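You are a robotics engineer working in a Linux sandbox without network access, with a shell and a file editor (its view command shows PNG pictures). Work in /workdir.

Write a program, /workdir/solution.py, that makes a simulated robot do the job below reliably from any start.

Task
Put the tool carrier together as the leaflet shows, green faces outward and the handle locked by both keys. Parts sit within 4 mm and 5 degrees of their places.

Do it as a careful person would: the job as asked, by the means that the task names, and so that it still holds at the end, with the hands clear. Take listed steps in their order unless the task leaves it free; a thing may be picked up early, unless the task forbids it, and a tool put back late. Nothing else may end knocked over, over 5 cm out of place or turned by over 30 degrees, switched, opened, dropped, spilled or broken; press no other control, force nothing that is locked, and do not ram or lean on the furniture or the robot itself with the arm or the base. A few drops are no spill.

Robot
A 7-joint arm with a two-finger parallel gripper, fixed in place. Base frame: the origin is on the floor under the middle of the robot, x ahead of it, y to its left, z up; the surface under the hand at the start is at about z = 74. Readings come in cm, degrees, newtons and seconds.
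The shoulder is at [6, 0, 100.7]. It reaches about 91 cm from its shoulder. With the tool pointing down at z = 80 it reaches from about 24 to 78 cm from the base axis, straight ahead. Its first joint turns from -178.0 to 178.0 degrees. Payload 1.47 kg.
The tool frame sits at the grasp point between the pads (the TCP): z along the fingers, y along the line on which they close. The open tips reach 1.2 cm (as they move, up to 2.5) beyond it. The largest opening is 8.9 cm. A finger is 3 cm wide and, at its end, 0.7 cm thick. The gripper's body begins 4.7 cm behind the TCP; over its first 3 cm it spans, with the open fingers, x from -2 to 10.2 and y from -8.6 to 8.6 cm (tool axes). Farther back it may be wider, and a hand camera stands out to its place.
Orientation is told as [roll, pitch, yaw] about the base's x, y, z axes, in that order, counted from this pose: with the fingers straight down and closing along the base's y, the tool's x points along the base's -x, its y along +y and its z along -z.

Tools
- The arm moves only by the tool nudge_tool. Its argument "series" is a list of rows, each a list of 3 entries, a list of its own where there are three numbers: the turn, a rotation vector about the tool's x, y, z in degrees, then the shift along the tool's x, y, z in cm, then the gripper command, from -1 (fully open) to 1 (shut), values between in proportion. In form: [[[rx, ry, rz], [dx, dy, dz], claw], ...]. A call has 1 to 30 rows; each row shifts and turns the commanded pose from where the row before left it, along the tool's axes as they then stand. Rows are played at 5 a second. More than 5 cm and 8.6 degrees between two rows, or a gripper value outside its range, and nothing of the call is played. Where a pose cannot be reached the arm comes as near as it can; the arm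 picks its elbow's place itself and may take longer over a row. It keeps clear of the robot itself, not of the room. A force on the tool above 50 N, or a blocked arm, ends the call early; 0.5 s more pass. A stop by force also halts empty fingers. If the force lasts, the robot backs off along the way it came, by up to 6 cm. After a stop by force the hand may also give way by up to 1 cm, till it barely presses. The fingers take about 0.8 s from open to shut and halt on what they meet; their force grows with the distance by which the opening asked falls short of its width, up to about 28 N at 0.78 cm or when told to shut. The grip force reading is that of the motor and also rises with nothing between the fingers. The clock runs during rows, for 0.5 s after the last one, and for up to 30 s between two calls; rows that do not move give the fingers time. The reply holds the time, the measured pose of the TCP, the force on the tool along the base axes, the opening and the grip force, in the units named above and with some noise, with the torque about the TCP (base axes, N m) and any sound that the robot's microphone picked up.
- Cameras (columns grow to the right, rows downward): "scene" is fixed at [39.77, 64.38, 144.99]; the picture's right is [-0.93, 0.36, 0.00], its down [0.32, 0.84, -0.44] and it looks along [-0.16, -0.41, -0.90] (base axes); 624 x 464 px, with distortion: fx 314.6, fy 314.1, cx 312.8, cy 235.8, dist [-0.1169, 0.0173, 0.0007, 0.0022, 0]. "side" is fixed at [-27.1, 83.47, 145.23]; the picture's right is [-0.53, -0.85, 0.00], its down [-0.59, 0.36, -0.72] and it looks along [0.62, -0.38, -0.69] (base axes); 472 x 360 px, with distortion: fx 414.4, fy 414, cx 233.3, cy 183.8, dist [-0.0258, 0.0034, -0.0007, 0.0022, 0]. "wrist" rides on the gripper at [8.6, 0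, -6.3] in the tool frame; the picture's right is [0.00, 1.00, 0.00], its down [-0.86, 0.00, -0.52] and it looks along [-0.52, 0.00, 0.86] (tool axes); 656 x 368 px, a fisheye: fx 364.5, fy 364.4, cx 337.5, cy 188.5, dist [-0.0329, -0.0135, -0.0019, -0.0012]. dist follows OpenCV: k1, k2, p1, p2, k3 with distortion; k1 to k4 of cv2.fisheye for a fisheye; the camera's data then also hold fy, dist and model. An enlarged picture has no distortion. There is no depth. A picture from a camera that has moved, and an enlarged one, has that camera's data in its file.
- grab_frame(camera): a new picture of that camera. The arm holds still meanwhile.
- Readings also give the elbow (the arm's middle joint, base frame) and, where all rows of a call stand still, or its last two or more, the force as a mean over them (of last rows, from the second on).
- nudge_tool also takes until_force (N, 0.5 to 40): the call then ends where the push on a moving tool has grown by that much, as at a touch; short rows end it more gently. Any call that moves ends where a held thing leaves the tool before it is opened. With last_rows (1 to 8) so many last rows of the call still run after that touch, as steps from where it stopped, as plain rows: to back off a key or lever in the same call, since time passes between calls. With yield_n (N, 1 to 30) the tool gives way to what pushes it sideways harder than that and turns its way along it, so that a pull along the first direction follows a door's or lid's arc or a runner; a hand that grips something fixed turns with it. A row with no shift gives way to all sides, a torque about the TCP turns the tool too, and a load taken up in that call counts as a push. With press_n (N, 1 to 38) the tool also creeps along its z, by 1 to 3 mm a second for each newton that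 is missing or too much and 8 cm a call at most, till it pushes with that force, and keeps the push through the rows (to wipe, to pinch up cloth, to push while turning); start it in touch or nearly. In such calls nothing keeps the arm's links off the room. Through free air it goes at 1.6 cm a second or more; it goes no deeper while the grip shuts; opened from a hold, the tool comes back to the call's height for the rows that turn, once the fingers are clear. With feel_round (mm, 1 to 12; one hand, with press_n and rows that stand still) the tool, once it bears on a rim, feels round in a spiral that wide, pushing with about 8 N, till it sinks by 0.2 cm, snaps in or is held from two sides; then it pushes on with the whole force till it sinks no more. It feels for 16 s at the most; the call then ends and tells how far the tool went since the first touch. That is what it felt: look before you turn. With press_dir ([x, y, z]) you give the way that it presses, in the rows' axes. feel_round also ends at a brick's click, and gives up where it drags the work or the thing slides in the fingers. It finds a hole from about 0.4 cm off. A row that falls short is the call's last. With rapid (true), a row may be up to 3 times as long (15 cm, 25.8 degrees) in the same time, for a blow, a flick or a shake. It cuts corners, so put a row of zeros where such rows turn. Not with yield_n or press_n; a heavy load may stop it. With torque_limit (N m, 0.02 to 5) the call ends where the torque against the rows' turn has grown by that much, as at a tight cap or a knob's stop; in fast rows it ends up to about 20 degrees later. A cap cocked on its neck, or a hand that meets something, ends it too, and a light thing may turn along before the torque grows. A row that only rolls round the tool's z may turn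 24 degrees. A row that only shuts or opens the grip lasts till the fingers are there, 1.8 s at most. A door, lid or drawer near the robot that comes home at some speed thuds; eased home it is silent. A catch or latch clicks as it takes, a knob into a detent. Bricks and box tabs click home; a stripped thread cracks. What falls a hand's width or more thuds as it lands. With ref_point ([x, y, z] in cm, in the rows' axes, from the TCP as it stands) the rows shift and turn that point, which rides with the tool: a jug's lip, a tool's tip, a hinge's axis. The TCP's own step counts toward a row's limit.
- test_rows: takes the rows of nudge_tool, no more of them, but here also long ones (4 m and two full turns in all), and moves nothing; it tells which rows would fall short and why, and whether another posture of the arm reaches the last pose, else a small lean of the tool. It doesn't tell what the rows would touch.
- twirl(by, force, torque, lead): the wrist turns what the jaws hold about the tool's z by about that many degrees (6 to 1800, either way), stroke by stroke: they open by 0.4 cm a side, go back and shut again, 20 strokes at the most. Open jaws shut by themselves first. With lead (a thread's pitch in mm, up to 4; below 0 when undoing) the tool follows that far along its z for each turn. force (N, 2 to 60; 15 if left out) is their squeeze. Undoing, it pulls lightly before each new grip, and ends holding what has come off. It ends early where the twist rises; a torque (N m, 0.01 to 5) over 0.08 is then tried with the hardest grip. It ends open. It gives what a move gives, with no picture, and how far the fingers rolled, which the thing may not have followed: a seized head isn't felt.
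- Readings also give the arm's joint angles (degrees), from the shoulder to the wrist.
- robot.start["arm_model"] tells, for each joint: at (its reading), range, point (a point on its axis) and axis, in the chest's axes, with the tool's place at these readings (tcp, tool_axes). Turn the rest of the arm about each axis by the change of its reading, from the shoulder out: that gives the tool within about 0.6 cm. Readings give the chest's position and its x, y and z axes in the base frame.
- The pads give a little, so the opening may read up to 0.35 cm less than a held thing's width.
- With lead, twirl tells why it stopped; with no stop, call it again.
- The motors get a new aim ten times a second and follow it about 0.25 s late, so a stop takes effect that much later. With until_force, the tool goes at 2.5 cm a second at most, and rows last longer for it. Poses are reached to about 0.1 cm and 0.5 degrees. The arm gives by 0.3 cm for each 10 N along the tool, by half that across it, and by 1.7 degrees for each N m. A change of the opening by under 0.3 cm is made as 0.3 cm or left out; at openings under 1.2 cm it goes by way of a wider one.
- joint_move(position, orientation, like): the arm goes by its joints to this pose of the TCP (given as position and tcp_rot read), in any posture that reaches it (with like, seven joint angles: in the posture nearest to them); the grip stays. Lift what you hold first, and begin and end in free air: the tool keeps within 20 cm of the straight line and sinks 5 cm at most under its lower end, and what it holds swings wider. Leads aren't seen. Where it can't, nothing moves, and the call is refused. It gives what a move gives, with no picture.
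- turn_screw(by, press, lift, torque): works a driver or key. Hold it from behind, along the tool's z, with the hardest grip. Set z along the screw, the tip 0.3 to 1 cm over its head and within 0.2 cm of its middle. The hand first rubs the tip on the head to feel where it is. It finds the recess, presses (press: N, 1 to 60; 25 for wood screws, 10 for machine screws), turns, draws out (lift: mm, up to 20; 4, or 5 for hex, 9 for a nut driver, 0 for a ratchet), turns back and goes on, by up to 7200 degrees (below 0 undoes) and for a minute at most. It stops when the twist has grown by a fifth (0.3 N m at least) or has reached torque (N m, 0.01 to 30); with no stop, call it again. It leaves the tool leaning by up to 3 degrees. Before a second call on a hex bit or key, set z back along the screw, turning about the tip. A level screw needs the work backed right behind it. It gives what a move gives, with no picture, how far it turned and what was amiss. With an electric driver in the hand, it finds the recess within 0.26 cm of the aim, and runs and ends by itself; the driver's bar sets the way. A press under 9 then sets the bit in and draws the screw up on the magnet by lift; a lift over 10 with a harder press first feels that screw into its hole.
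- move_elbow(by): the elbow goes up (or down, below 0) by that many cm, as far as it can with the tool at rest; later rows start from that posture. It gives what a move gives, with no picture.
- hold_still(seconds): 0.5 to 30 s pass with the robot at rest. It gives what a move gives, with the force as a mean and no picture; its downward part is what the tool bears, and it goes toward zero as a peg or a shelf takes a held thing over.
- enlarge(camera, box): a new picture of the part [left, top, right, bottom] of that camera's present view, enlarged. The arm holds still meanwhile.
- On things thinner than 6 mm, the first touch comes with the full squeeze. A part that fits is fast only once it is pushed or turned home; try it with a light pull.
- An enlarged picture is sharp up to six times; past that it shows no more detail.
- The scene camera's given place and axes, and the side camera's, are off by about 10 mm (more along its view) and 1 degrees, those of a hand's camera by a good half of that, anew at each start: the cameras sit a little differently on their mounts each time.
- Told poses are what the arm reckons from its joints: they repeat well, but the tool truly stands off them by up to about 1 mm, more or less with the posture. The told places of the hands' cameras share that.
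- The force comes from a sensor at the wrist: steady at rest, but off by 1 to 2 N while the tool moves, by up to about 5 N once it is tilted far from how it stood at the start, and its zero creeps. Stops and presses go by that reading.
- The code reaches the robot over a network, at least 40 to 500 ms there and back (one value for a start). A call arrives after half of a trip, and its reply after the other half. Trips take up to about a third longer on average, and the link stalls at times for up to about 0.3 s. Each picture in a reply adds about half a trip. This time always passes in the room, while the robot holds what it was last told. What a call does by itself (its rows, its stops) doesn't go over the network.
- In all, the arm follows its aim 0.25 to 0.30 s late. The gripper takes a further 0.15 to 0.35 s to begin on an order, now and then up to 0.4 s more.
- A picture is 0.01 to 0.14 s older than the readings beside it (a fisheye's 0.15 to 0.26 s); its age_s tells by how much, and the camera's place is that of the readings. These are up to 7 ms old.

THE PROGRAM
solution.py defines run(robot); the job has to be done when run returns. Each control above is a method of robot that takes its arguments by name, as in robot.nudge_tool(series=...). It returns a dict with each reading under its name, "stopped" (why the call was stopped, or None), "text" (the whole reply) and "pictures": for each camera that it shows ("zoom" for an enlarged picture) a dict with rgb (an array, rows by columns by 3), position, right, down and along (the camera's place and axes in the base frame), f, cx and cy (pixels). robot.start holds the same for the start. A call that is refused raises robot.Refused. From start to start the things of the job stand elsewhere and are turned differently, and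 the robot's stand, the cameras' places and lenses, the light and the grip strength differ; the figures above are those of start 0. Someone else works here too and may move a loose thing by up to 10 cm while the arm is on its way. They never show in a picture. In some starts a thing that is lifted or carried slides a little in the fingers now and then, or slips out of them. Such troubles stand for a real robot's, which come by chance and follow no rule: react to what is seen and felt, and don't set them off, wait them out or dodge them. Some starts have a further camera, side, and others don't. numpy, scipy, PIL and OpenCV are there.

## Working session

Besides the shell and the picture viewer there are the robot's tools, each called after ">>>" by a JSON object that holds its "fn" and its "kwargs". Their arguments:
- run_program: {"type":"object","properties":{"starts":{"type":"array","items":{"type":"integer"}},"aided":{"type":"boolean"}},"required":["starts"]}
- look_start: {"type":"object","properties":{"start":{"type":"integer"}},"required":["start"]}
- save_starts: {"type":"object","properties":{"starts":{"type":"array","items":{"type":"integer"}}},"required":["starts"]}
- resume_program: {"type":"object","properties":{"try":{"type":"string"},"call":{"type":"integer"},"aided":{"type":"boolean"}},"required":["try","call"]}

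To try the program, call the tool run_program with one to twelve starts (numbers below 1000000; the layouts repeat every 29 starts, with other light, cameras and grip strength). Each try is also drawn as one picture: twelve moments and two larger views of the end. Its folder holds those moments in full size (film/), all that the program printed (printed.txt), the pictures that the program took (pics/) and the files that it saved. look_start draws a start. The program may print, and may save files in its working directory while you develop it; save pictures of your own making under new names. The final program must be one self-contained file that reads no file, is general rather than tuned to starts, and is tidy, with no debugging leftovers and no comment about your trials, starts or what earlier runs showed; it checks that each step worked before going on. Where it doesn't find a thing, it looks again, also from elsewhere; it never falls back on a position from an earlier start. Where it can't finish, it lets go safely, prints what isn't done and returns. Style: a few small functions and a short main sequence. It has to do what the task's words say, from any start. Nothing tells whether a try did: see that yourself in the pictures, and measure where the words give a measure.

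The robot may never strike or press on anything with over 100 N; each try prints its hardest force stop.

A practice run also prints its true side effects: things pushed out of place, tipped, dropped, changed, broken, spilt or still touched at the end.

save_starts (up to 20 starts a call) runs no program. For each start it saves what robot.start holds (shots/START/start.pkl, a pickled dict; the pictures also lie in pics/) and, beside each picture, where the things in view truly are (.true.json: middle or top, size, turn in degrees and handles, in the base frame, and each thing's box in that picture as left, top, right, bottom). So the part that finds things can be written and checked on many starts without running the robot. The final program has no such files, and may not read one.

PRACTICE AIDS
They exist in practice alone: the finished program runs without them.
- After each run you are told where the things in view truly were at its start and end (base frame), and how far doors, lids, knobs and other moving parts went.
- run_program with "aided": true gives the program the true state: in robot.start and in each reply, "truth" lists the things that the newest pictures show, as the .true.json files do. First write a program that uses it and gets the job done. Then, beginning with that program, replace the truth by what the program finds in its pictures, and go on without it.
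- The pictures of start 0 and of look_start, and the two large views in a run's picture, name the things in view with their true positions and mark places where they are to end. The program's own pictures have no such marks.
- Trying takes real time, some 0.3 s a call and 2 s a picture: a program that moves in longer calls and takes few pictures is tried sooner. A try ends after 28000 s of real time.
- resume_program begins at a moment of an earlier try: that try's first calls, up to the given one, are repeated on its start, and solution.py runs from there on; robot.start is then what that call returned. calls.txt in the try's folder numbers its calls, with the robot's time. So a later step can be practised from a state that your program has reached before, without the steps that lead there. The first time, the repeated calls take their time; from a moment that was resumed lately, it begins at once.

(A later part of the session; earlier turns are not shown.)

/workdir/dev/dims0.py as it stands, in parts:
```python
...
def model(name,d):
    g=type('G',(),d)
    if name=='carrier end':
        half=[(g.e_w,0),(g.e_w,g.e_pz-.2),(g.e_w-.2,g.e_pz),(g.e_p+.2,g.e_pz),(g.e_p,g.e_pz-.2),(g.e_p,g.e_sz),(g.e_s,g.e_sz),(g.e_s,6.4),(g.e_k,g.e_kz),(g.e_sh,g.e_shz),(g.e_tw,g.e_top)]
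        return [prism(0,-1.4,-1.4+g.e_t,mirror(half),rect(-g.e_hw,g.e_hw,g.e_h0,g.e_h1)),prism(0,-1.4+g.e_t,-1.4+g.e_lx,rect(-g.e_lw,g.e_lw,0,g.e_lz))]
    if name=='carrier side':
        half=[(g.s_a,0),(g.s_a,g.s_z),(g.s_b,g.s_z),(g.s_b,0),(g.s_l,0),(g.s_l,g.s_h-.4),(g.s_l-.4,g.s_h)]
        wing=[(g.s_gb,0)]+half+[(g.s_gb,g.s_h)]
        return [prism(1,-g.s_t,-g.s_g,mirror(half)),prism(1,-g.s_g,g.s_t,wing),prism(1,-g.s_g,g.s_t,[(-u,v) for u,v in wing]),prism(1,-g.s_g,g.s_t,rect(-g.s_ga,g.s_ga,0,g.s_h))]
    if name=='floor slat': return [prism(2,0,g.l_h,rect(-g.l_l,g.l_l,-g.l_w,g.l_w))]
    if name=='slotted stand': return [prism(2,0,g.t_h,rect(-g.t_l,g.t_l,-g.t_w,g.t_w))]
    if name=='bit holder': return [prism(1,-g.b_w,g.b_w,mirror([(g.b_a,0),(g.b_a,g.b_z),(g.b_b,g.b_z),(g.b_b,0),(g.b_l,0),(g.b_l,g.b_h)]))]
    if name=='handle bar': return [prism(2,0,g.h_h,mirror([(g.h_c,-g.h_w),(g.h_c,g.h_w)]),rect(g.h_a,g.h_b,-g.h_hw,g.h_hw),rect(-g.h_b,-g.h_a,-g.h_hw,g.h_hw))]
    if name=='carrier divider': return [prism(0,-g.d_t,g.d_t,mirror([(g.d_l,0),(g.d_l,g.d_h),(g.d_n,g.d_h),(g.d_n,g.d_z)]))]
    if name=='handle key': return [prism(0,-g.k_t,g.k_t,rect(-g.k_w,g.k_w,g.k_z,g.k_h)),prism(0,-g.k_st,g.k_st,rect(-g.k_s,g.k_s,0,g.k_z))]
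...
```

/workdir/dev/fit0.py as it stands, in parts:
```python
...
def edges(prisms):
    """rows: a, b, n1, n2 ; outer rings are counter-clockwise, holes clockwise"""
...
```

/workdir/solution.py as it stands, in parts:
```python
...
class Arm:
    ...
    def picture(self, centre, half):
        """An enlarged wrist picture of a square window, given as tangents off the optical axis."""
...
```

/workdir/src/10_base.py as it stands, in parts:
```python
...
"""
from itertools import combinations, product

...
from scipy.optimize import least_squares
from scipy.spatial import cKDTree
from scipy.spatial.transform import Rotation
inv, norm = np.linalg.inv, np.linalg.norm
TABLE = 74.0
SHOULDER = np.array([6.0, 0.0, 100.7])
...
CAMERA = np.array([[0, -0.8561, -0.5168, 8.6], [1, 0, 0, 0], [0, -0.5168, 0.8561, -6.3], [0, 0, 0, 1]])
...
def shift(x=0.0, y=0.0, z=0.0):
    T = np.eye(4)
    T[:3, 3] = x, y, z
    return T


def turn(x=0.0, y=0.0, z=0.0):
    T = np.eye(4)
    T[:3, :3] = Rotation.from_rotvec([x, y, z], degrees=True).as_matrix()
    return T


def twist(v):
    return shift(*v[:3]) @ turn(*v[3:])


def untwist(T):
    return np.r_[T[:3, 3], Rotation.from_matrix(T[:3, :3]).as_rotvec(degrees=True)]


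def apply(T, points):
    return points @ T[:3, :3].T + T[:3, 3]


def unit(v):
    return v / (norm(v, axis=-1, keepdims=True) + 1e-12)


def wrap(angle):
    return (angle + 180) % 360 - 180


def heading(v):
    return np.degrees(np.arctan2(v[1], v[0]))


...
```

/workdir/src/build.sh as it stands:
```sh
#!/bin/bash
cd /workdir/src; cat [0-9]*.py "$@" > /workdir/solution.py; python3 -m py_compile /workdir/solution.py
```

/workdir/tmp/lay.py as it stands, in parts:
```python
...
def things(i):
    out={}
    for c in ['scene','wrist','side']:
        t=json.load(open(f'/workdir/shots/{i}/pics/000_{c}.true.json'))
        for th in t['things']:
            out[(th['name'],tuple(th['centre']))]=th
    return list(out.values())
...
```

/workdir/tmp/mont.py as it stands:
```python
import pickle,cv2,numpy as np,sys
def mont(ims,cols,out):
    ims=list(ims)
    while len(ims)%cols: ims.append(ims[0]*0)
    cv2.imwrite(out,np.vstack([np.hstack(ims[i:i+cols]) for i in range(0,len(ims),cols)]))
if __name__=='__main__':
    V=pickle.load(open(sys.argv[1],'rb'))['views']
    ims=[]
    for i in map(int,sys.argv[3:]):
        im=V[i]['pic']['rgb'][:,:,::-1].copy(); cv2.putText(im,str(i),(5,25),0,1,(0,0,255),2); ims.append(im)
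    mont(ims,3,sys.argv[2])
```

View /workdir/tmp/a.png

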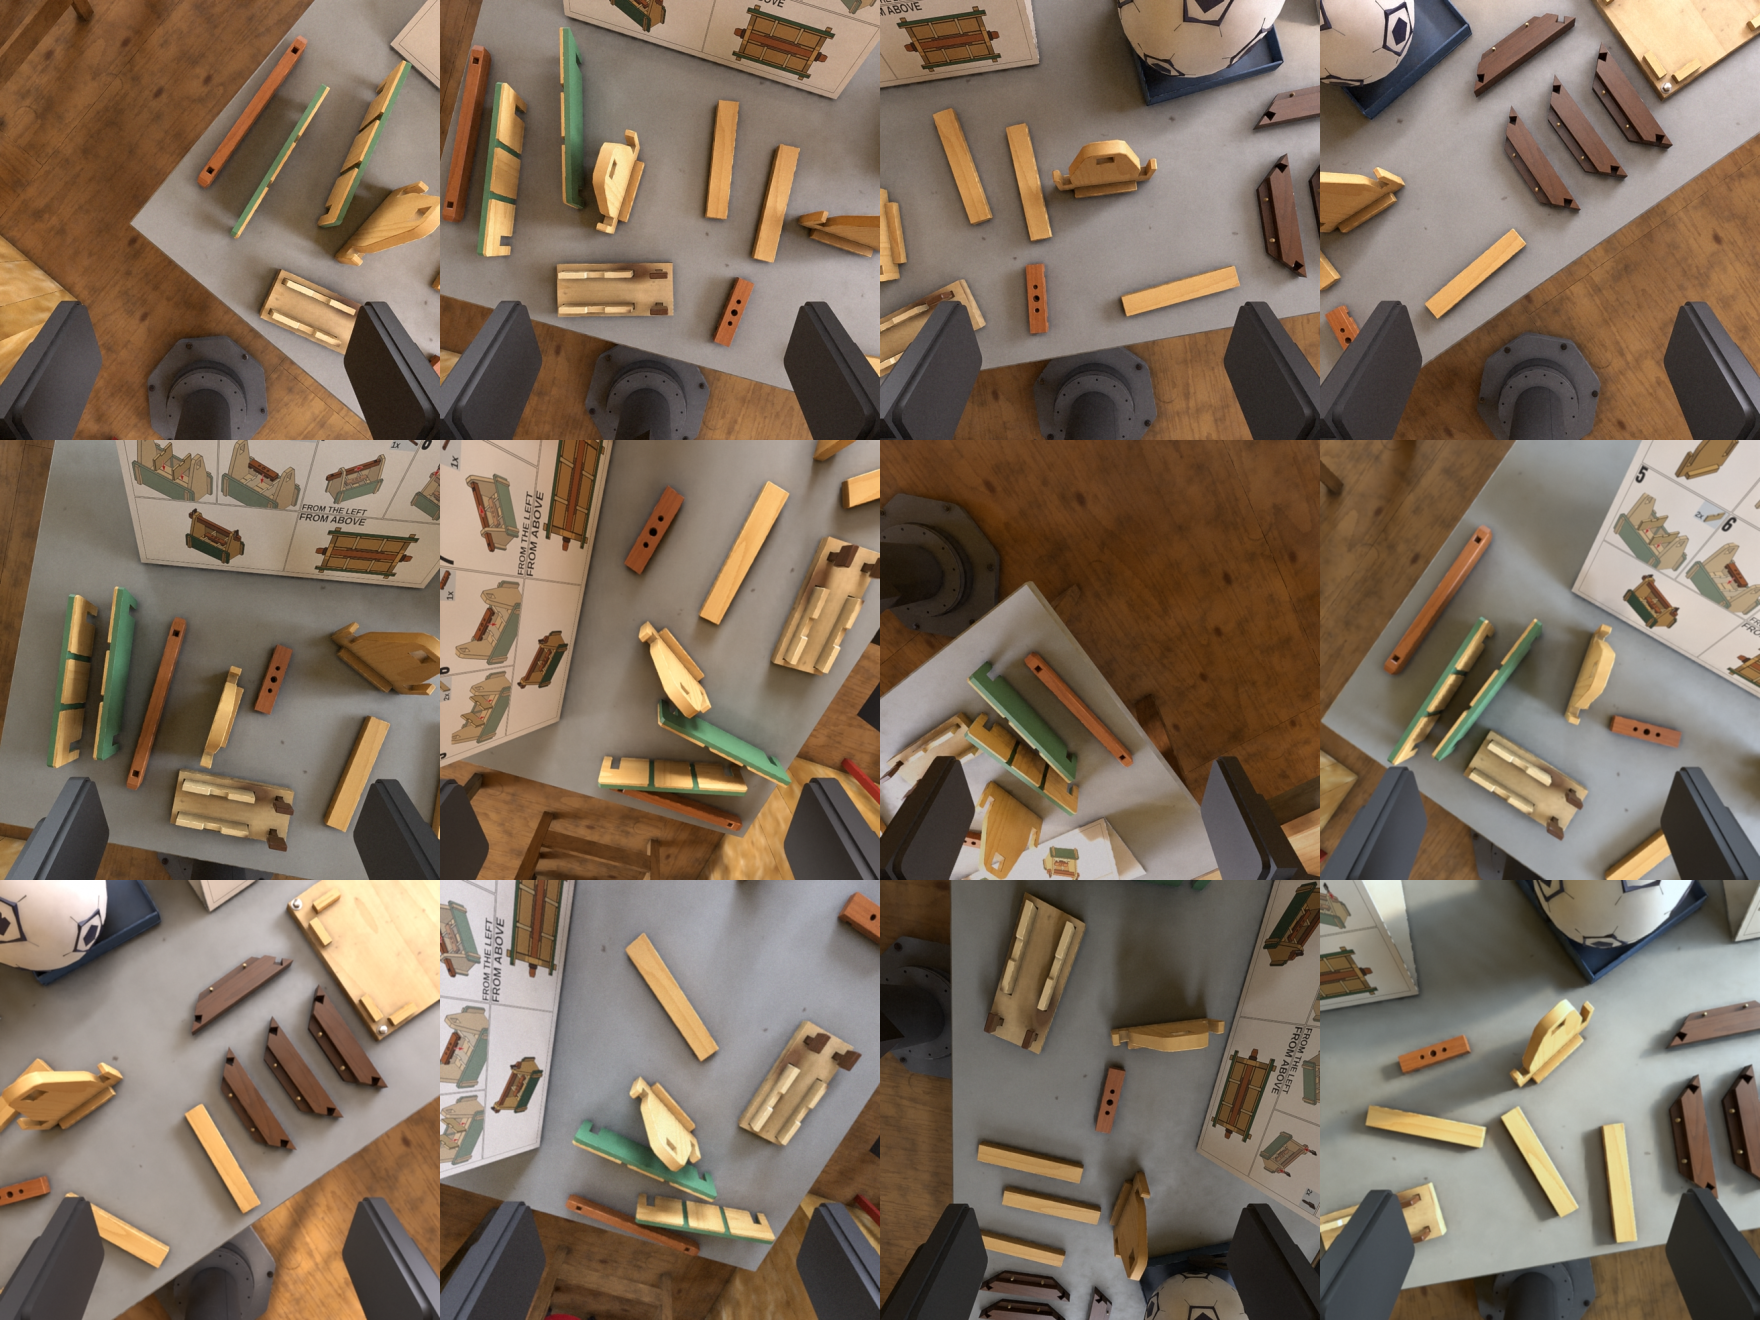

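```bash
cd /workdir/src; cat > 20_shapes.py <<'EOF'
# ---------------------------------------------------------------- shapes

WOOD, GREEN, RED, DARK = range(4)


def slab(profile, y0, y1):
    """Corners of a convex (x, z) profile drawn out along y."""
    return np.array([(x, y, z) for x, z in profile for y in (y0, y1)], float)


def block(x0, x1, y0, y1, z0, z1):
    return slab(product((x0, x1), (z0, z1)), y0, y1)


def pair(corners):
    return [corners, corners * [-1, 1, 1]]


def even(half):
    return half + [(-x, z) for x, z in half]


class Solid:
    """A body of convex pieces, each with a colour."""

    def __init__(self, *groups):
        self.pieces = [p for _, pieces in groups for p in pieces]
        self.colours = [colour for colour, pieces in groups for _ in pieces]
        self.planes = [np.unique(ConvexHull(p).equations.round(6) + 0.0, axis=0) for p in self.pieces]
        self.corners = np.vstack(self.pieces)
        self.firsts = np.cumsum([0] + [len(p) for p in self.planes[:-1]])
        self.all_planes = np.vstack(self.planes)

    def distances(self, points):
        """How far each point lies outside each piece."""
        return np.maximum.reduceat(points @ self.all_planes[:, :3].T + self.all_planes[:, 3], self.firsts, axis=1)

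    def hides(self, points, eye):
        """Which points the body hides from the eye."""
        height = points @ self.all_planes[:, :3].T + self.all_planes[:, 3] + 0.02
        slope = (eye - points) @ self.all_planes[:, :3].T + 1e-12
        enter = np.maximum.reduceat(np.where(slope < 0, -height / slope, 0), self.firsts, axis=1)
        leave = np.minimum.reduceat(np.where(slope > 0, -height / slope, 1), self.firsts, axis=1)
        return (np.maximum(enter, 0) < np.minimum(leave, 1)).any(1)


class Shape(Solid):
    """A solid with points along its edges (to see it by) and on its skin (to keep clear of it)."""

    def __init__(self, *groups, bevel=0.06):
        super().__init__(*groups)
        self.bevel = bevel
        self.size = np.ptp(self.corners, axis=0)
        self.middle = (self.corners.min(0) + self.corners.max(0)) / 2
        self.edges = np.vstack([self.edge_points(k) for k in range(len(self.pieces))])
        skins = [self.skin_points(k) for k in range(len(self.pieces))]
        self.skin = np.vstack(skins)
        self.skin_colours = np.repeat(self.colours, [len(s) for s in skins])
        self.cloud = np.vstack([self.corners, self.edges[::3, 0], self.skin[:, 0]])

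    def edge_points(self, k):
        """Rows of point, direction and the two face normals; seams within one colour are left out."""
        corners, planes, rows = self.pieces[k], self.planes[k], []
        on = abs(corners @ planes[:, :3].T + planes[:, 3]) < 1e-3
        for i, j in combinations(range(len(planes)), 2):
            ends = corners[on[:, i] & on[:, j]]
            if len(ends) == 2 and norm(ends[1] - ends[0]) > 0.45:
                length, way = norm(ends[1] - ends[0]), unit(ends[1] - ends[0])
                for s in np.linspace(0.15, length - 0.15, int(2 + 3 * length ** 0.75)):
                    rows.append([ends[0] + s * way, way, planes[i, :3], planes[j, :3]])
        rows = np.array(rows)
        real = np.ones(len(rows), bool)
        for a, b in ((rows[:, 2], rows[:, 3]), (rows[:, 3], rows[:, 2])):
            beyond = rows[:, 0] + 0.04 * unit(b - a * (a * b).sum(1, keepdims=True)) - 0.02 * a
            real &= self.distances(beyond)[:, np.equal(self.colours, self.colours[k])].min(1) > 0
        return rows[real]

    def skin_points(self, k):
        """Rows of point and normal."""
        corners, rows = self.pieces[k], []
        spans = zip(corners.min(0), corners.max(0))
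        grid = np.array(list(product(*[np.linspace(a + 0.2, b - 0.2, int(1.5 + b - a)) for a, b in spans])))
        for plane in self.planes[k]:
            points = grid - (grid @ plane[:3] + plane[3])[:, None] * plane[:3]
            points = points[np.unique(np.round(points / 0.8), axis=0, return_index=True)[1]]
            bare = self.distances(points + 0.05 * plane[:3]).min(1) > 0
            rows += [[p, plane[:3]] for p in points[bare & (self.distances(points)[:, k] < 1e-3)]]
        return np.array(rows).reshape(-1, 2, 3)


def side_layer(y0, y1, middle):
    return (middle + pair(block(8.57, 10.03, y0, y1, 3.2, 6.4))
            + pair(slab([(10.03, 0), (11.4, 0), (11.4, 6), (11, 6.4), (10.03, 6.4)], y0, y1)))


# Every part stands on z = 0, is longest along x and is gripped across y.
END = Shape((WOOD, [block(-6.8, 6.8, -0.7, 0.7, 0, 3.2), block(-4.55, 4.55, 0.7, 2.1, 0, 1.2),
                    slab(even([(4.6, 3.2), (4.6, 6.4), (4.3, 7.85), (3.06, 11.65)]), -0.7, 0.7),
                    slab(even([(2.31, 13.95), (2.19, 14.3), (1.45, 15)]), -0.7, 0.7)]
             + pair(slab([(0.955, 11.65), (3.06, 11.65), (2.31, 13.95), (0.955, 13.95)], -0.7, 0.7))
             + pair(slab([(5.87, 3.2), (6.8, 3.2), (6.8, 6.2), (6.6, 6.4), (6.07, 6.4), (5.87, 6.2)], -0.7, 0.7))))
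SLAT = Shape((WOOD, [block(-8.54, 8.54, -1.5, 1.5, 0, 1.4)]))
SIDE = Shape((GREEN, side_layer(-0.6, 0.2, [block(-8.57, 8.57, -0.6, 0.2, 0, 6.4)])),
             (WOOD, side_layer(0.2, 0.6, [block(-2.97, 2.97, 0.2, 0.6, 0, 6.4)]
                               + pair(block(3.83, 8.57, 0.2, 0.6, 0, 6.4)))), bevel=0.04)
DIVIDER = Shape((WOOD, [block(-5, 5, -0.4, 0.4, 0, 3.2)] + pair(block(1.25, 5, -0.4, 0.4, 3.2, 3.8))), bevel=0.04)
HOLDER = Shape((RED, [block(-5, 5, -1.2, 1.2, 0.6, 1.6), block(-2.95, 2.95, -1.2, 1.2, 0, 0.6)]
                + pair(block(3.86, 5, -1.2, 1.2, 0, 0.6))), bevel=0.04)
BAR = Shape((RED, [block(-10.03, 10.03, -0.9, 0.9, 0, 2.2)]
             + pair(block(10.03, 10.91, 0.44, 0.9, 0, 2.2)) + pair(block(10.03, 10.91, -0.9, -0.44, 0, 2.2))
             + pair(np.vstack([block(10.91, 12, -0.9, 0.9, 0, 2.2), block(12, 12.8, -0.65, 0.65, 0.25, 1.95)[4:]]))),
            bevel=0.12)
KEY = Shape((DARK, [block(-1.2, 1.2, -0.4, 0.4, 3.2, 5.6), block(-0.4, 0.4, -0.4, 0.4, 0.6, 3.2)]), bevel=0.1)
STAND = Shape((WOOD, [block(-8.4, 8.4, -3.8, 3.8, 0, 1.9)]), bevel=0.04)
IN_STAND = [(shape, shift(x, y, 0.5)) for shape, x in ((DIVIDER, -2.4), (KEY, 6.4)) for y in (-2.4, 2.4)]
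FULL_STAND = Shape((WOOD, STAND.pieces), *[(s.colours[0], [apply(T, p) for p in s.pieces]) for s, T in IN_STAND])
KIT = {"stand": (FULL_STAND, 1), "end": (END, 2), "side": (SIDE, 2), "handle bar": (BAR, 1),
       "bit holder": (HOLDER, 1), "slat": (SLAT, 3)}


def tip_depth(width):
    """How far the finger tips stand out beyond the TCP."""
    return np.sqrt(5.5 ** 2 - (width / 2 - 0.83) ** 2) - 2.97


@lru_cache(None)
def gripper(width):
    """The hand in the tool's axes: fingers, knuckles, body, wrist and camera."""
    y, z = width / 2, tip_depth(width)
    knuckle = y + 5.3 - 0.12 * width
    finger = [block(-1.6, 1.6, y, y + 0.7, z - 1.4, z), block(-1.6, 1.6, y, y + 1.35, z - 4.5, z - 1.3),
              np.vstack([block(-1.6, 1.6, y + 0.4, y + 1.7, z - 6, z - 4), block(-1.6, 1.6, y, y + 3.4, -6, z - 6.2)]),
              block(-0.7, 0.7, y + 2, knuckle, -8.5, z - 6.8 - 0.16 * width)]
    body = [np.vstack([block(-2.2, 2.2, -5.1, 5.1, -6, -4.7), block(-3.8, 3.8, -4.8, 4.8, -15, -14)]),
            block(-5, 5, -5.5, 5.5, -30, -15), block(-5.9, -3, -1.9, 1.9, -12.8, -8),
            apply(CAMERA, block(-1.6, 1.6, -1.7, 1.7, -3.8, 0.2)), slab([(3, -14), (3, -12), (10, -8), (10, -10)], -.6, .6)]
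    return Solid((DARK, finger + [p * [1, -1, 1] for p in finger] + body))


class Part:
    def __init__(self, name, shape, pose):
        self.name, self.shape, self.pose = name, shape, pose
        self.place = None

    def cloud(self):
        return apply(self.pose, self.shape.cloud)

    def middle(self):
        return apply(self.pose, self.shape.middle)


EOF
cat > 40_see.py <<'EOF'
# ---------------------------------------------------------------- seeing

ON_TABLE = np.array([1, 1, 0.02, 0.05, 0.05, 5.0])
CELL = 0.25
GRID = np.stack(np.meshgrid(np.arange(-20, 95, CELL), np.arange(-60, 100, CELL), indexing="ij"), -1)


def ramp(x, low, high):
    return np.clip((x - low) / (high - low), 0, 1)


def sample(image, pixels):
    """The image's values at the pixels; 0 outside of it."""
    flat = pixels.reshape(-1, 2).astype(np.float32)
    grid = np.resize(flat, (len(flat) // 1024 + 1, 1024, 2))
    values = cv2.remap(image, grid, None, cv2.INTER_LINEAR).reshape(-1, *image.shape[2:])
    return values[:len(flat)].reshape(*pixels.shape[:-1], *image.shape[2:])


class View:
    """A wrist picture with the camera's pose."""

    def __init__(self, picture, opening, mount):
        self.rgb, self.focus = picture["rgb"], picture["f"]
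        self.centre = np.array([picture["cx"], picture["cy"]])
        axes = Rotation.from_matrix(np.stack([picture[k] for k in ("right", "down", "along")], 1))
        self.told = shift(*picture["position"]) @ turn(*axes.as_rotvec(degrees=True))
        self.tool = self.told @ inv(CAMERA)
        self.opening = opening
        self.smooth = cv2.GaussianBlur(np.sqrt(self.rgb.astype(np.float32)), (0, 0), 0.7)
        self.set_mount(mount)
        self.colours = self.colour_maps()

    def set_mount(self, mount):
        self.pose = self.told @ mount
        self.clear = np.ones(self.rgb.shape[:2], np.float32)
        for piece in gripper(round(self.opening, 1)).pieces[:8]:
            grown = piece + 0.1 * np.sign(piece - piece.mean(0))
            outline = np.clip(self.pixels(apply(self.tool, grown)), -5000, 5000).astype(np.int32)
            cv2.fillConvexPoly(self.clear, cv2.convexHull(outline), 0)

    def pixels(self, points):
        seen = apply(inv(self.pose), points)
        return seen[..., :2] / np.maximum(seen[..., 2:], 0.1) * self.focus + self.centre

    def colour_maps(self):
        """How much each pixel looks like wood, green paint, red wood, dark wood, or any colour but grey."""
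        r, g, b = np.log(self.smooth.transpose(2, 0, 1) ** 2 + 4)
        red, yellow = r - g, g - b
        grey = (np.hypot(red, yellow) < 0.25) & (self.clear > 0)
        if grey.mean() > 0.05:
            red, yellow = red - np.median(red[grey]), yellow - np.median(yellow[grey])
        tint = ramp(np.hypot(red, yellow), 0.15, 0.33)
        hue = np.degrees(np.arctan2(yellow, red))
        wood = ramp(hue, 42, 52) * ramp(hue, 115, 100)
        green = ramp(hue % 360, 100, 115) * ramp(hue % 360, 230, 200)
        return np.dstack([wood, green, ramp(hue, 58, 48) * ramp(hue, 10, 25), ramp(hue, 58, 48) * ramp(hue, -40, -20),
                          np.ones_like(hue)]) * tint[..., None]

    def unhidden(self, points, parts):
        """Which points lie in the picture, behind neither a finger nor a part."""
        pixels = self.pixels(points)
        shown = (sample(self.clear, pixels) > 0.99) & (abs(pixels - 327.5).max(1) < 322)
        for part in parts:
            outline = self.pixels(apply(part.pose, part.shape.corners))
            near = shown & (pixels > outline.min(0)).all(1) & (pixels < outline.max(0)).all(1)
            if near.any():
                back = inv(part.pose)
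                shown[near] = ~part.shape.hides(apply(back, points[near]), apply(back, self.pose[:3, 3]))
        return shown


class Trace:
    """The edges that a part should show in a view, and the contrast found across them."""

    def __init__(self, part, view, others, reach):
        rows = part.shape.edges
        sight = unit(apply(inv(part.pose), view.pose[:3, 3]) - rows[:, 0])
        facing = np.einsum("nkj,nj->nk", rows[:, 2:], sight)
        rim = facing.prod(1) < 0
        sharp = abs((rows[:, 2] * rows[:, 3]).sum(1)) < 0.5
        keep = (facing.max(1) > 0) & (rim | sharp) & (norm(np.cross(rows[:, 1], sight), axis=1) > 0.25)
        keep[keep] = view.unhidden(apply(part.pose, rows[keep, 0]), [part] + [p for p in others if p is not part])
        rows, sight, self.rim, sharp = rows[keep], sight[keep], rim[keep], sharp[keep]
        self.count = len(rows)
        if not self.count:
            return
        out = unit(np.cross(rows[:, 1], sight))
        out *= np.sign((out * (rows[:, 2] + rows[:, 3])).sum(1, keepdims=True) + 1e-9)
        cut = abs(np.einsum("nkj,nj->nk", rows[:, 2:], out)).min(1) * part.shape.bevel * self.rim * sharp
        points = rows[:, 0] - cut[:, None] * out
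        self.pixels = view.pixels(apply(part.pose, points))
        way = unit(view.pixels(apply(part.pose, points + 0.01 * rows[:, 1])) - self.pixels)
        across = way[:, ::-1] * [1, -1]
        to_camera = inv(view.pose) @ part.pose
        seen = apply(to_camera, points)
        self.scale = view.focus / seen[:, 2]
        pull = np.c_[across, -(across * seen[:, :2]).sum(1) / seen[:, 2]] * self.scale[:, None]
        own = pull @ to_camera[:3, :3]
        self.by_part = np.c_[own, np.radians(np.cross(points, own))]
        self.by_mount = -np.c_[pull, np.radians(np.cross(seen, pull))]
        self.reach = np.maximum(reach * self.scale, 2.5)
        self.offsets = np.arange(-np.ceil(self.reach.max()) - 2, np.ceil(self.reach.max()) + 2.1)
        strip = self.pixels[:, None] + across[:, None] * self.offsets[:, None]
        slope = np.gradient(sum(sample(view.smooth, strip + k * way[:, None]) for k in (-2, 0, 2)) / 3, axis=1)
        self.contrast = norm(slope - 0.55 * slope.mean(2, keepdims=True), axis=2)
        self.contrast *= abs(strip - 327.5).max(2) < 324

    def support(self, moves):
        """For each small move of the part, how much contrast its edges would lie on."""
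        wide = ndimage.maximum_filter1d(self.contrast, 1 + 2 * int(np.median(self.reach) / 12 + 0.5), axis=1)
        index = np.clip(np.rint(self.by_part @ moves.T - self.offsets[0]), 0, len(self.offsets) - 1).astype(int)
        return (0.5 + 0.5 * self.rim) @ np.take_along_axis(ramp(wide, 0.05, 0.4), index, 1)

    def nearest(self):
        """Distance in pixels to the likeliest edge in the picture, and its weight."""
        before, here, after = self.contrast[:, :-2], self.contrast[:, 1:-1], self.contrast[:, 2:]
        far = abs(self.offsets[1:-1]) / self.reach[:, None]
        score = np.minimum(here, 0.8) * np.exp(-1.4 * far ** 2) * ((here >= before) & (here > after) & (far <= 1))
        best = np.arange(self.count), score.argmax(1)
        bend = np.minimum(before[best] - 2 * here[best] + after[best], -1e-6)
        offset = self.offsets[1:-1][best[1]] + np.clip(0.5 * (before[best] - after[best]) / bend, -0.5, 0.5)
        return offset, ramp(here[best], 0.06, 0.3) * (score[best] > 0) * (0.4 + 0.6 * self.rim)


def traces(part, views, others, reach):
    return [t for t in (Trace(part, view, others, reach) for view in views) if t.count > 5]


def snap(part, views, others, spans):
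    """Moves a part to the best of a grid of poses; spans gives the range of each of its six freedoms."""
    moves = np.array(list(product(*[np.linspace(-s, s, 17) if s else [0] for s in spans])))
    reach = max(spans[:3]) + np.radians(max(spans[3:])) * part.shape.size.max() / 2
    support = sum(t.support(moves) for t in traces(part, views, others, reach))
    part.pose = part.pose @ twist(moves[np.argmax(support - 1e-6 * norm(moves, axis=1))])


def weights(trace, offset, weight):
    noise = 0.4 + 0.025 * trace.scale
    return weight / (1 + (offset / np.maximum(trace.reach / 4, noise)) ** 2) / noise ** 2 / 10


def settle(part, views, others, slack, prior=None, reaches=(0.3, 0.18, 0.12)):
    """Fits a part's pose to the edges nearby, held to the prior pose by the given slack."""
    prior = part.pose if prior is None else prior
    for reach in reaches:
        found = [(t, *t.nearest()) for t in traces(part, views, others, reach)]
        move, pulled = np.zeros(6), untwist(inv(part.pose) @ prior) / slack ** 2
        for _ in range(4):
            stiffness, force = np.diag(slack ** -2.0), pulled.copy()
            for trace, offset, weight in found:
                weighted = trace.by_part.T * weights(trace, offset - trace.by_part @ move, weight)
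                stiffness, force = stiffness + weighted @ trace.by_part, force + weighted @ offset
            move = np.linalg.solve(stiffness, force)
        part.pose = part.pose @ twist(move)


def likeness(part, views, others):
    """From 0 to 1: how well the pictures show the part's edges and colours at its pose."""
    hits, total, hues = 0.0, 30.0, [0.0]
    for view in views:
        for trace in traces(part, [view], others, 0.2):
            offset, weight = trace.nearest()
            hits += weight[abs(offset) < 0.8 + 0.05 * trace.scale].sum()
            total += (0.4 + 0.6 * trace.rim).sum()
            points = apply(part.pose, part.shape.skin[:, 0])
            shown = view.unhidden(points, [part] + [p for p in others if p is not part])
            colours = sample(view.colours, view.pixels(points[shown]))
            hues += list(colours[np.arange(shown.sum()), part.shape.skin_colours[shown]])
    return hits / total * min(1.0, 1.5 * np.mean(hues))


def top_map(views, height):
    """Seen from above: where all views show colour at this height, how much of each, and how many see it."""
    points = np.dstack([GRID, np.full(GRID.shape[:2], TABLE + height)])
    colours, count = np.zeros((*GRID.shape[:2], 5), np.float32), np.zeros(GRID.shape[:2])
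    least = np.full((2, *GRID.shape[:2]), 2.0)
    for view in views:
        pixels = view.pixels(points)
        shown = sample(view.clear, pixels) > 0.99
        here = sample(view.colours, pixels) * shown[..., None]
        colours, count = colours + here, count + shown
        least = np.sort(np.concatenate([least, np.where(shown, here[..., 4], 2)[None]]), axis=0)[:2]
    filled = np.where(count > 2, 0.7 * least[0] + 0.3 * least[1], np.where(count > 0, least[0], 0.5))
    return filled.astype(np.float32), colours / np.maximum(colours[..., 4:], 0.5), count


def footprint(pieces, pose, size):
    """The outline of the pieces from above, on a square of cells about the origin."""
    image = np.zeros((size, size), np.uint8)
    for piece in pieces:
        cells = apply(pose, piece)[:, 1::-1] / CELL + size // 2
        cv2.fillConvexPoly(image, cv2.convexHull(np.rint(cells * 8).astype(np.int32)), 1, shift=3)
    return image


def likely_poses(shape, rest, maps, allowed, count):
    """The poses at which the shape's foot best matches the map from above."""
    filled, colours, _ = maps
    tinted = filled * (0.3 + 0.7 * np.minimum(colours[..., sorted(set(shape.colours))].sum(2), 1))
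    low = [p for p in shape.pieces if apply(rest, p)[:, 2].min() < 0.7]
    rows, columns = ndimage.find_objects(ndimage.maximum_filter(allowed, 110).astype(int))[0]
    scores = []
    for yaw in range(0, 180, 4):
        foot = footprint(low, turn(z=yaw) @ rest, 131)
        ring = ndimage.distance_transform_edt(1 - foot) * CELL
        ring = ((ring > 0.3) & (ring < 1.3)).astype(np.float32)
        scores.append(cv2.filter2D(tinted[rows, columns], -1, foot.astype(np.float32) / foot.sum())
                      - cv2.filter2D(filled[rows, columns], -1, ring / ring.sum()))
    scores = np.array(scores) * allowed[rows, columns]
    peaks = np.argwhere((scores == ndimage.maximum_filter(scores, (9, 9, 9), mode="wrap")) & (scores > 0.2))
    peaks = sorted(peaks, key=lambda p: -scores[tuple(p)])[:count]
    return [shift(*GRID[rows, columns][i, j], TABLE) @ turn(z=4 * k + flip) @ rest for k, i, j in peaks for flip in (0, 180)]


def facing_views(part, views, count=5):
    """The views that have the part nearest their middle."""
    return sorted(views, key=lambda v: norm(v.pixels(part.middle()) - 327.5))[:count]


def detect(name, shape, count, views, maps, known, allowed, rest=np.eye(4)):
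    """Up to count parts of this shape that the views show, apart from the known ones."""
    rated = []
    for pose in likely_poses(shape, rest, maps, allowed, 3 + 2 * count):
        part = Part(name, shape, pose)
        near = facing_views(part, views)
        snap(part, near, known, [0.8, 0.8, 0, 0, 0, 4])
        settle(part, near, known, ON_TABLE)
        rated.append((likeness(part, near, known), part))
    found = []
    for score, part in sorted(rated, key=lambda r: -r[0]):
        if score > 0.45 and len(found) < count and not any(overlap(part, other) for other in known + found):
            found.append(part)
            part.score = score
    return found


def overlap(a, b):
    return (b.shape.distances(apply(inv(b.pose), a.cloud())).min(1) < -0.05).mean() > 0.03 or norm(a.middle() - b.middle()) < 1.5


def matched_rays(views):
    """Pairs of views, and of directions in their cameras, that show the same spot."""
    sift, spots, pairs = cv2.SIFT_create(1500, contrastThreshold=0.02), [], []
    for view in views:
        mask = cv2.erode(view.clear.astype(np.uint8), np.ones((41, 41), np.uint8))
        points, marks = sift.detectAndCompute(cv2.cvtColor(view.rgb, cv2.COLOR_RGB2GRAY), mask)
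        pixels = np.reshape([p.pt for p in points], (-1, 2)) - 0.25
        spots.append((unit(np.c_[(pixels - view.centre) / view.focus, np.ones(len(pixels))]), marks))
    for (i, (a, marks_a)), (j, (b, marks_b)) in combinations(enumerate(spots), 2):
        if len(a) > 2 and len(b) > 2 and 5 < norm(views[i].pose[:3, 3] - views[j].pose[:3, 3]) < 55:
            pairs += [(i, j, a[m.queryIdx], b[m.trainIdx]) for m, second in cv2.BFMatcher().knnMatch(marks_a, marks_b, 2)
                      if m.distance < 0.7 * second.distance]
    return [np.array(column) for column in zip(*pairs)]


def triangulate(views, mount, i, j, a, b):
    """The spots where matched rays meet, and by what angle they miss each other."""
    poses = np.array([view.told @ mount for view in views])
    a, b = np.einsum("nij,nj->ni", poses[i, :3, :3], a), np.einsum("nij,nj->ni", poses[j, :3, :3], b)
    base, normal = poses[j, :3, 3] - poses[i, :3, 3], np.cross(a, b)
    depth = (np.cross(base, b) * normal).sum(1) / (normal ** 2).sum(1)
    miss = (base * normal).sum(1) / np.hypot(norm(np.cross(base, a), axis=1), norm(np.cross(base, b), axis=1))
    return poses[i, :3, 3] + depth[:, None] * a, np.degrees(miss)


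def mount_from_spots(views):
    """How the camera sits on the hand, from spots seen twice; also those spots."""
    rays, mount = matched_rays(views), np.zeros(6)
    for scale in (1.0, 0.3, 0.08):
        def misses(v):
            return np.r_[triangulate(views, twist(v), *rays)[1], 0.05 * v]
        mount = least_squares(misses, mount, loss="cauchy", f_scale=scale).x
    spots, miss = triangulate(views, twist(mount), *rays)
    return twist(mount), spots[abs(miss) < 0.12]


def mount_from_edges(views, parts, mount):
    """Refines the camera's seat together with the poses of the parts on the table."""
    for reach in (0.3, 0.2, 0.15, 0.12):
        size = 6 + 6 * len(parts)
        stiffness, force = np.diag(np.r_[[4.0] * 6, np.tile(ON_TABLE ** -2.0 * [1, 1, 100, 100, 100, 1], len(parts))]), np.zeros(size)
        for k, part in enumerate(parts):
            index = np.r_[:6, 6 + 6 * k:12 + 6 * k]
            for trace in traces(part, views, parts, reach):
                offset, weight = trace.nearest()
                slopes = np.c_[trace.by_mount, trace.by_part]
                weighted = slopes.T * weights(trace, offset, weight)
                stiffness[np.ix_(index, index)] += weighted @ slopes
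                force[index] += weighted @ offset
        moves = np.linalg.solve(stiffness, force).reshape(-1, 6)
        mount = mount @ twist(moves[0])
        for view in views:
            view.set_mount(mount)
        for part, move in zip(parts, moves[1:]):
            part.pose = part.pose @ twist(move)
    return mount


EOF
sed -i 's/^from itertools import combinations, product/from functools import lru_cache\nfrom itertools import combinations, product/; s/^from scipy.spatial import cKDTree/from scipy.spatial import ConvexHull, cKDTree/' 10_base.py
./build.sh; cd ../dev; cat > common.py <<'EOF'
import sys,pickle,json,time,glob
sys.path.insert(0,'/workdir'); sys.path.insert(0,'/workdir/tmp')
import numpy as np, cv2
import solution as S
from solution import *
from mont import mont
from lay import things
NAMES={'carrier end':'end','floor slat':'slat','carrier side':'side','bit holder':'bit holder','handle bar':'handle bar','slotted stand':'stand','carrier divider':'divider','handle key':'key'}
def true_pose(t):
    n=NAMES[t['name']]; T=shift(*t['centre'][:2],t['foot_top_z'][0])@turn(z=t['yaw'])
    if n=='end': T=T@shift(-0.7)@turn(z=-90)
    if n in('divider','key'): T=T@turn(z=90)
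    return n,T
def draw(view,parts,z=1):
    im=cv2.resize(view.rgb[:,:,::-1],None,fx=z,fy=z,interpolation=cv2.INTER_CUBIC).copy()
    for p in parts:
        for t in traces(p,[view],parts,0.1):
            for q in t.pixels: cv2.circle(im,tuple(np.round(((q+.5)*z-.5)*4).astype(int)),3,(255,0,0),-1,cv2.LINE_AA,2)
    m=cv2.resize(view.clear,None,fx=z,fy=z); im[cv2.morphologyEx(m,cv2.MORPH_GRADIENT,np.ones((2,2)))>0.2]=(0,255,255)
    return im
EOF
cat > t_det.py <<'EOF'
from common import *
for s in map(int,sys.argv[1:]):
    V=pickle.load(open(glob.glob(f'../runs/00[89]_start{s}/views.pkl')[0],'rb'))['views']
    t0=time.time()
    views=[View(v['pic'],v['opening'],np.eye(4)) for v in V]
    d=np.array([untwist(inv(v['tool'])@w.tool) for v,w in zip(V,views)]).mean(0)
    mount,spots=mount_from_spots(views); m0=untwist(mount)
    for v in views: v.set_mount(mount)
    t1=time.time()
    maps=top_map(views,0.7); parts=[]
    allowed=(maps[2]>1)&(norm(GRID-SHOULDER[:2],axis=2)<88)
    for name,(shape,count) in KIT.items(): parts+=detect(name,shape,count,views,maps,parts,allowed)
    t2=time.time()
    mount=mount_from_edges(views,parts,mount)
    print(s,'told',d.round(2),'spots',len(spots),m0.round(2),'edges',untwist(mount).round(2),'t',round(t1-t0),round(t2-t1),round(time.time()-t2))
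    tr=[true_pose(t) for t in things(s) if t['name'] in NAMES]
    o=[]
    for p in parts:
        c=[(norm(T[:3,3]-p.pose[:3,3]),wrap(heading(T[:,0])-heading(p.pose[:,0]))) for n,T in tr if n==p.name] or [(9,9)]
        e=min(c); o.append('%s %.2f(%.2f,%.1f)'%(p.name[-4:],p.score,e[0],e[1] if p.name in('end','side','stand') else wrap(2*e[1])/2))
    print('   ',len(parts),' '.join(o),flush=True)
    im=(np.dstack([maps[0]*maps[1][...,k] for k in (0,1,2)])*.6+maps[0][...,None]*.4)*255
    im=im.astype(np.uint8).copy()
    for q in spots:
        if q[2]>75.5: cv2.circle(im,(int((q[1]+60)/CELL),int((q[0]+20)/CELL)),1,(0,255,255) if q[2]>80 else (255,0,255))
    cv2.imwrite(f'../tmp/top{s}.png',im[::-1,::-1])
    pickle.dump(dict(mount=mount,spots=spots,parts=[(p.name,p.pose) for p in parts]),open(f'../tmp/det{s}.pkl','wb'))
    cv2.imwrite(f'../tmp/ov{s}.png',draw(views[2],parts))
EOF
python3 t_det.py 2 0
```

```text
2 told [ 0.05  0.02 -0.01 -0.   -0.   -0.05] spots 959 [ 0.5   0.08  2.1   0.66  0.99 -0.02] edges [0.54 0.12 2.19 0.72 0.95 0.01] t 3 20 1
    10 tand 0.90(0.14,-0.4) end 0.88(0.16,0.4) end 0.87(0.13,0.2) side 0.92(0.15,0.3) side 0.91(0.17,0.1)  bar 0.92(0.20,-0.1) lder 0.89(0.15,0.3) slat 0.90(0.12,0.5) slat 0.88(0.16,0.0) slat 0.88(0.17,-0.2)
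0 told [ 0.06 -0.01 -0.01  0.    0.    0.01] spots 869 [ 0.01  0.52  0.34 -0.37 -0.45 -0.1 ] edges [ 0.03  0.58  0.35 -0.3  -0.48 -0.09] t 2 16 0
    9 tand 0.89(0.05,-0.1) end 0.90(0.07,0.2) side 0.92(0.10,-0.5) side 0.81(0.06,-0.2)  bar 0.88(0.07,0.2) lder 0.87(0.05,0.1) slat 0.90(0.11,-0.3) slat 0.89(0.11,0.4) slat 0.87(0.06,-0.5)
```

```bash
cd /workdir && ls -la . src dev && cat src/build.sh && wc -l src/*.py
```

```text
.:
total 72
drwxr-xr-x 10 agent agent  4096 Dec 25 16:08 .
drwxr-xr-x 22 root  root   4096 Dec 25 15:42 ..
drwxr-xr-x  2 agent agent  4096 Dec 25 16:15 __pycache__
drwxr-xr-x  2 agent agent  4096 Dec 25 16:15 dev
drwxr-xr-x  2 agent agent  4096 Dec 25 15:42 pics
drwxr-xr-x 17 agent agent  4096 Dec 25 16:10 runs
drwxr-xr-x 31 agent agent  4096 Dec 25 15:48 shots
-rw-r--r--  1 agent agent 29131 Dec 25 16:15 solution.py
drwxr-xr-x  2 agent agent  4096 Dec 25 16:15 src
drwxr-xr-x  3 agent agent  4096 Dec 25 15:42 start0
drwxr-xr-x  2 agent agent  4096 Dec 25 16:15 tmp

dev:
total 56
drwxr-xr-x  2 agent agent 4096 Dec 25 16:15 .
drwxr-xr-x 10 agent agent 4096 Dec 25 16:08 ..
-rw-r--r--  1 agent agent  256 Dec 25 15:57 X0.npy
-rw-r--r--  1 agent agent 1262 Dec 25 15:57 cal0.py
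-rw-r--r--  1 agent agent 1047 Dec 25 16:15 common.py
-rw-r--r--  1 agent agent 5386 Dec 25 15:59 dims0.py
-rw-r--r--  1 agent agent 8071 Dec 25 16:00 fit.pkl
-rw-r--r--  1 agent agent 3711 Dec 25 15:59 fit0.py
-rw-r--r--  1 agent agent 1488 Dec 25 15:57 geo0.py
-rw-r--r--  1 agent agent  680 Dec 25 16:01 r1.py
-rw-r--r--  1 agent agent  550 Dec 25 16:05 r2.py
-rw-r--r--  1 agent agent 1724 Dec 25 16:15 t_det.py

src:
total 52
drwxr-xr-x  2 agent agent  4096 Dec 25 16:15 .
drwxr-xr-x 10 agent agent  4096 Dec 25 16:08 ..
-rw-r--r--  1 agent agent  1692 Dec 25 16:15 10_base.py
-rw-r--r--  1 agent agent  7743 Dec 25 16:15 20_shapes.py
-rw-r--r--  1 agent agent  3826 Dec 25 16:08 30_arm.py
-rw-r--r--  1 agent agent 15870 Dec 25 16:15 40_see.py
-rwxr-xr-x  1 agent agent   115 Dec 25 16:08 build.sh
-rw-r--r--  1 agent agent  1033 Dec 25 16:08 hooks_survey.py
#!/bin/bash
cd /workdir/src; cat [0-9]*.py "$@" > /workdir/solution.py; python3 -m py_compile /workdir/solution.py
   75 src/10_base.py
  151 src/20_shapes.py
   87 src/30_arm.py
  299 src/40_see.py
   19 src/hooks_survey.py
  631 total
```

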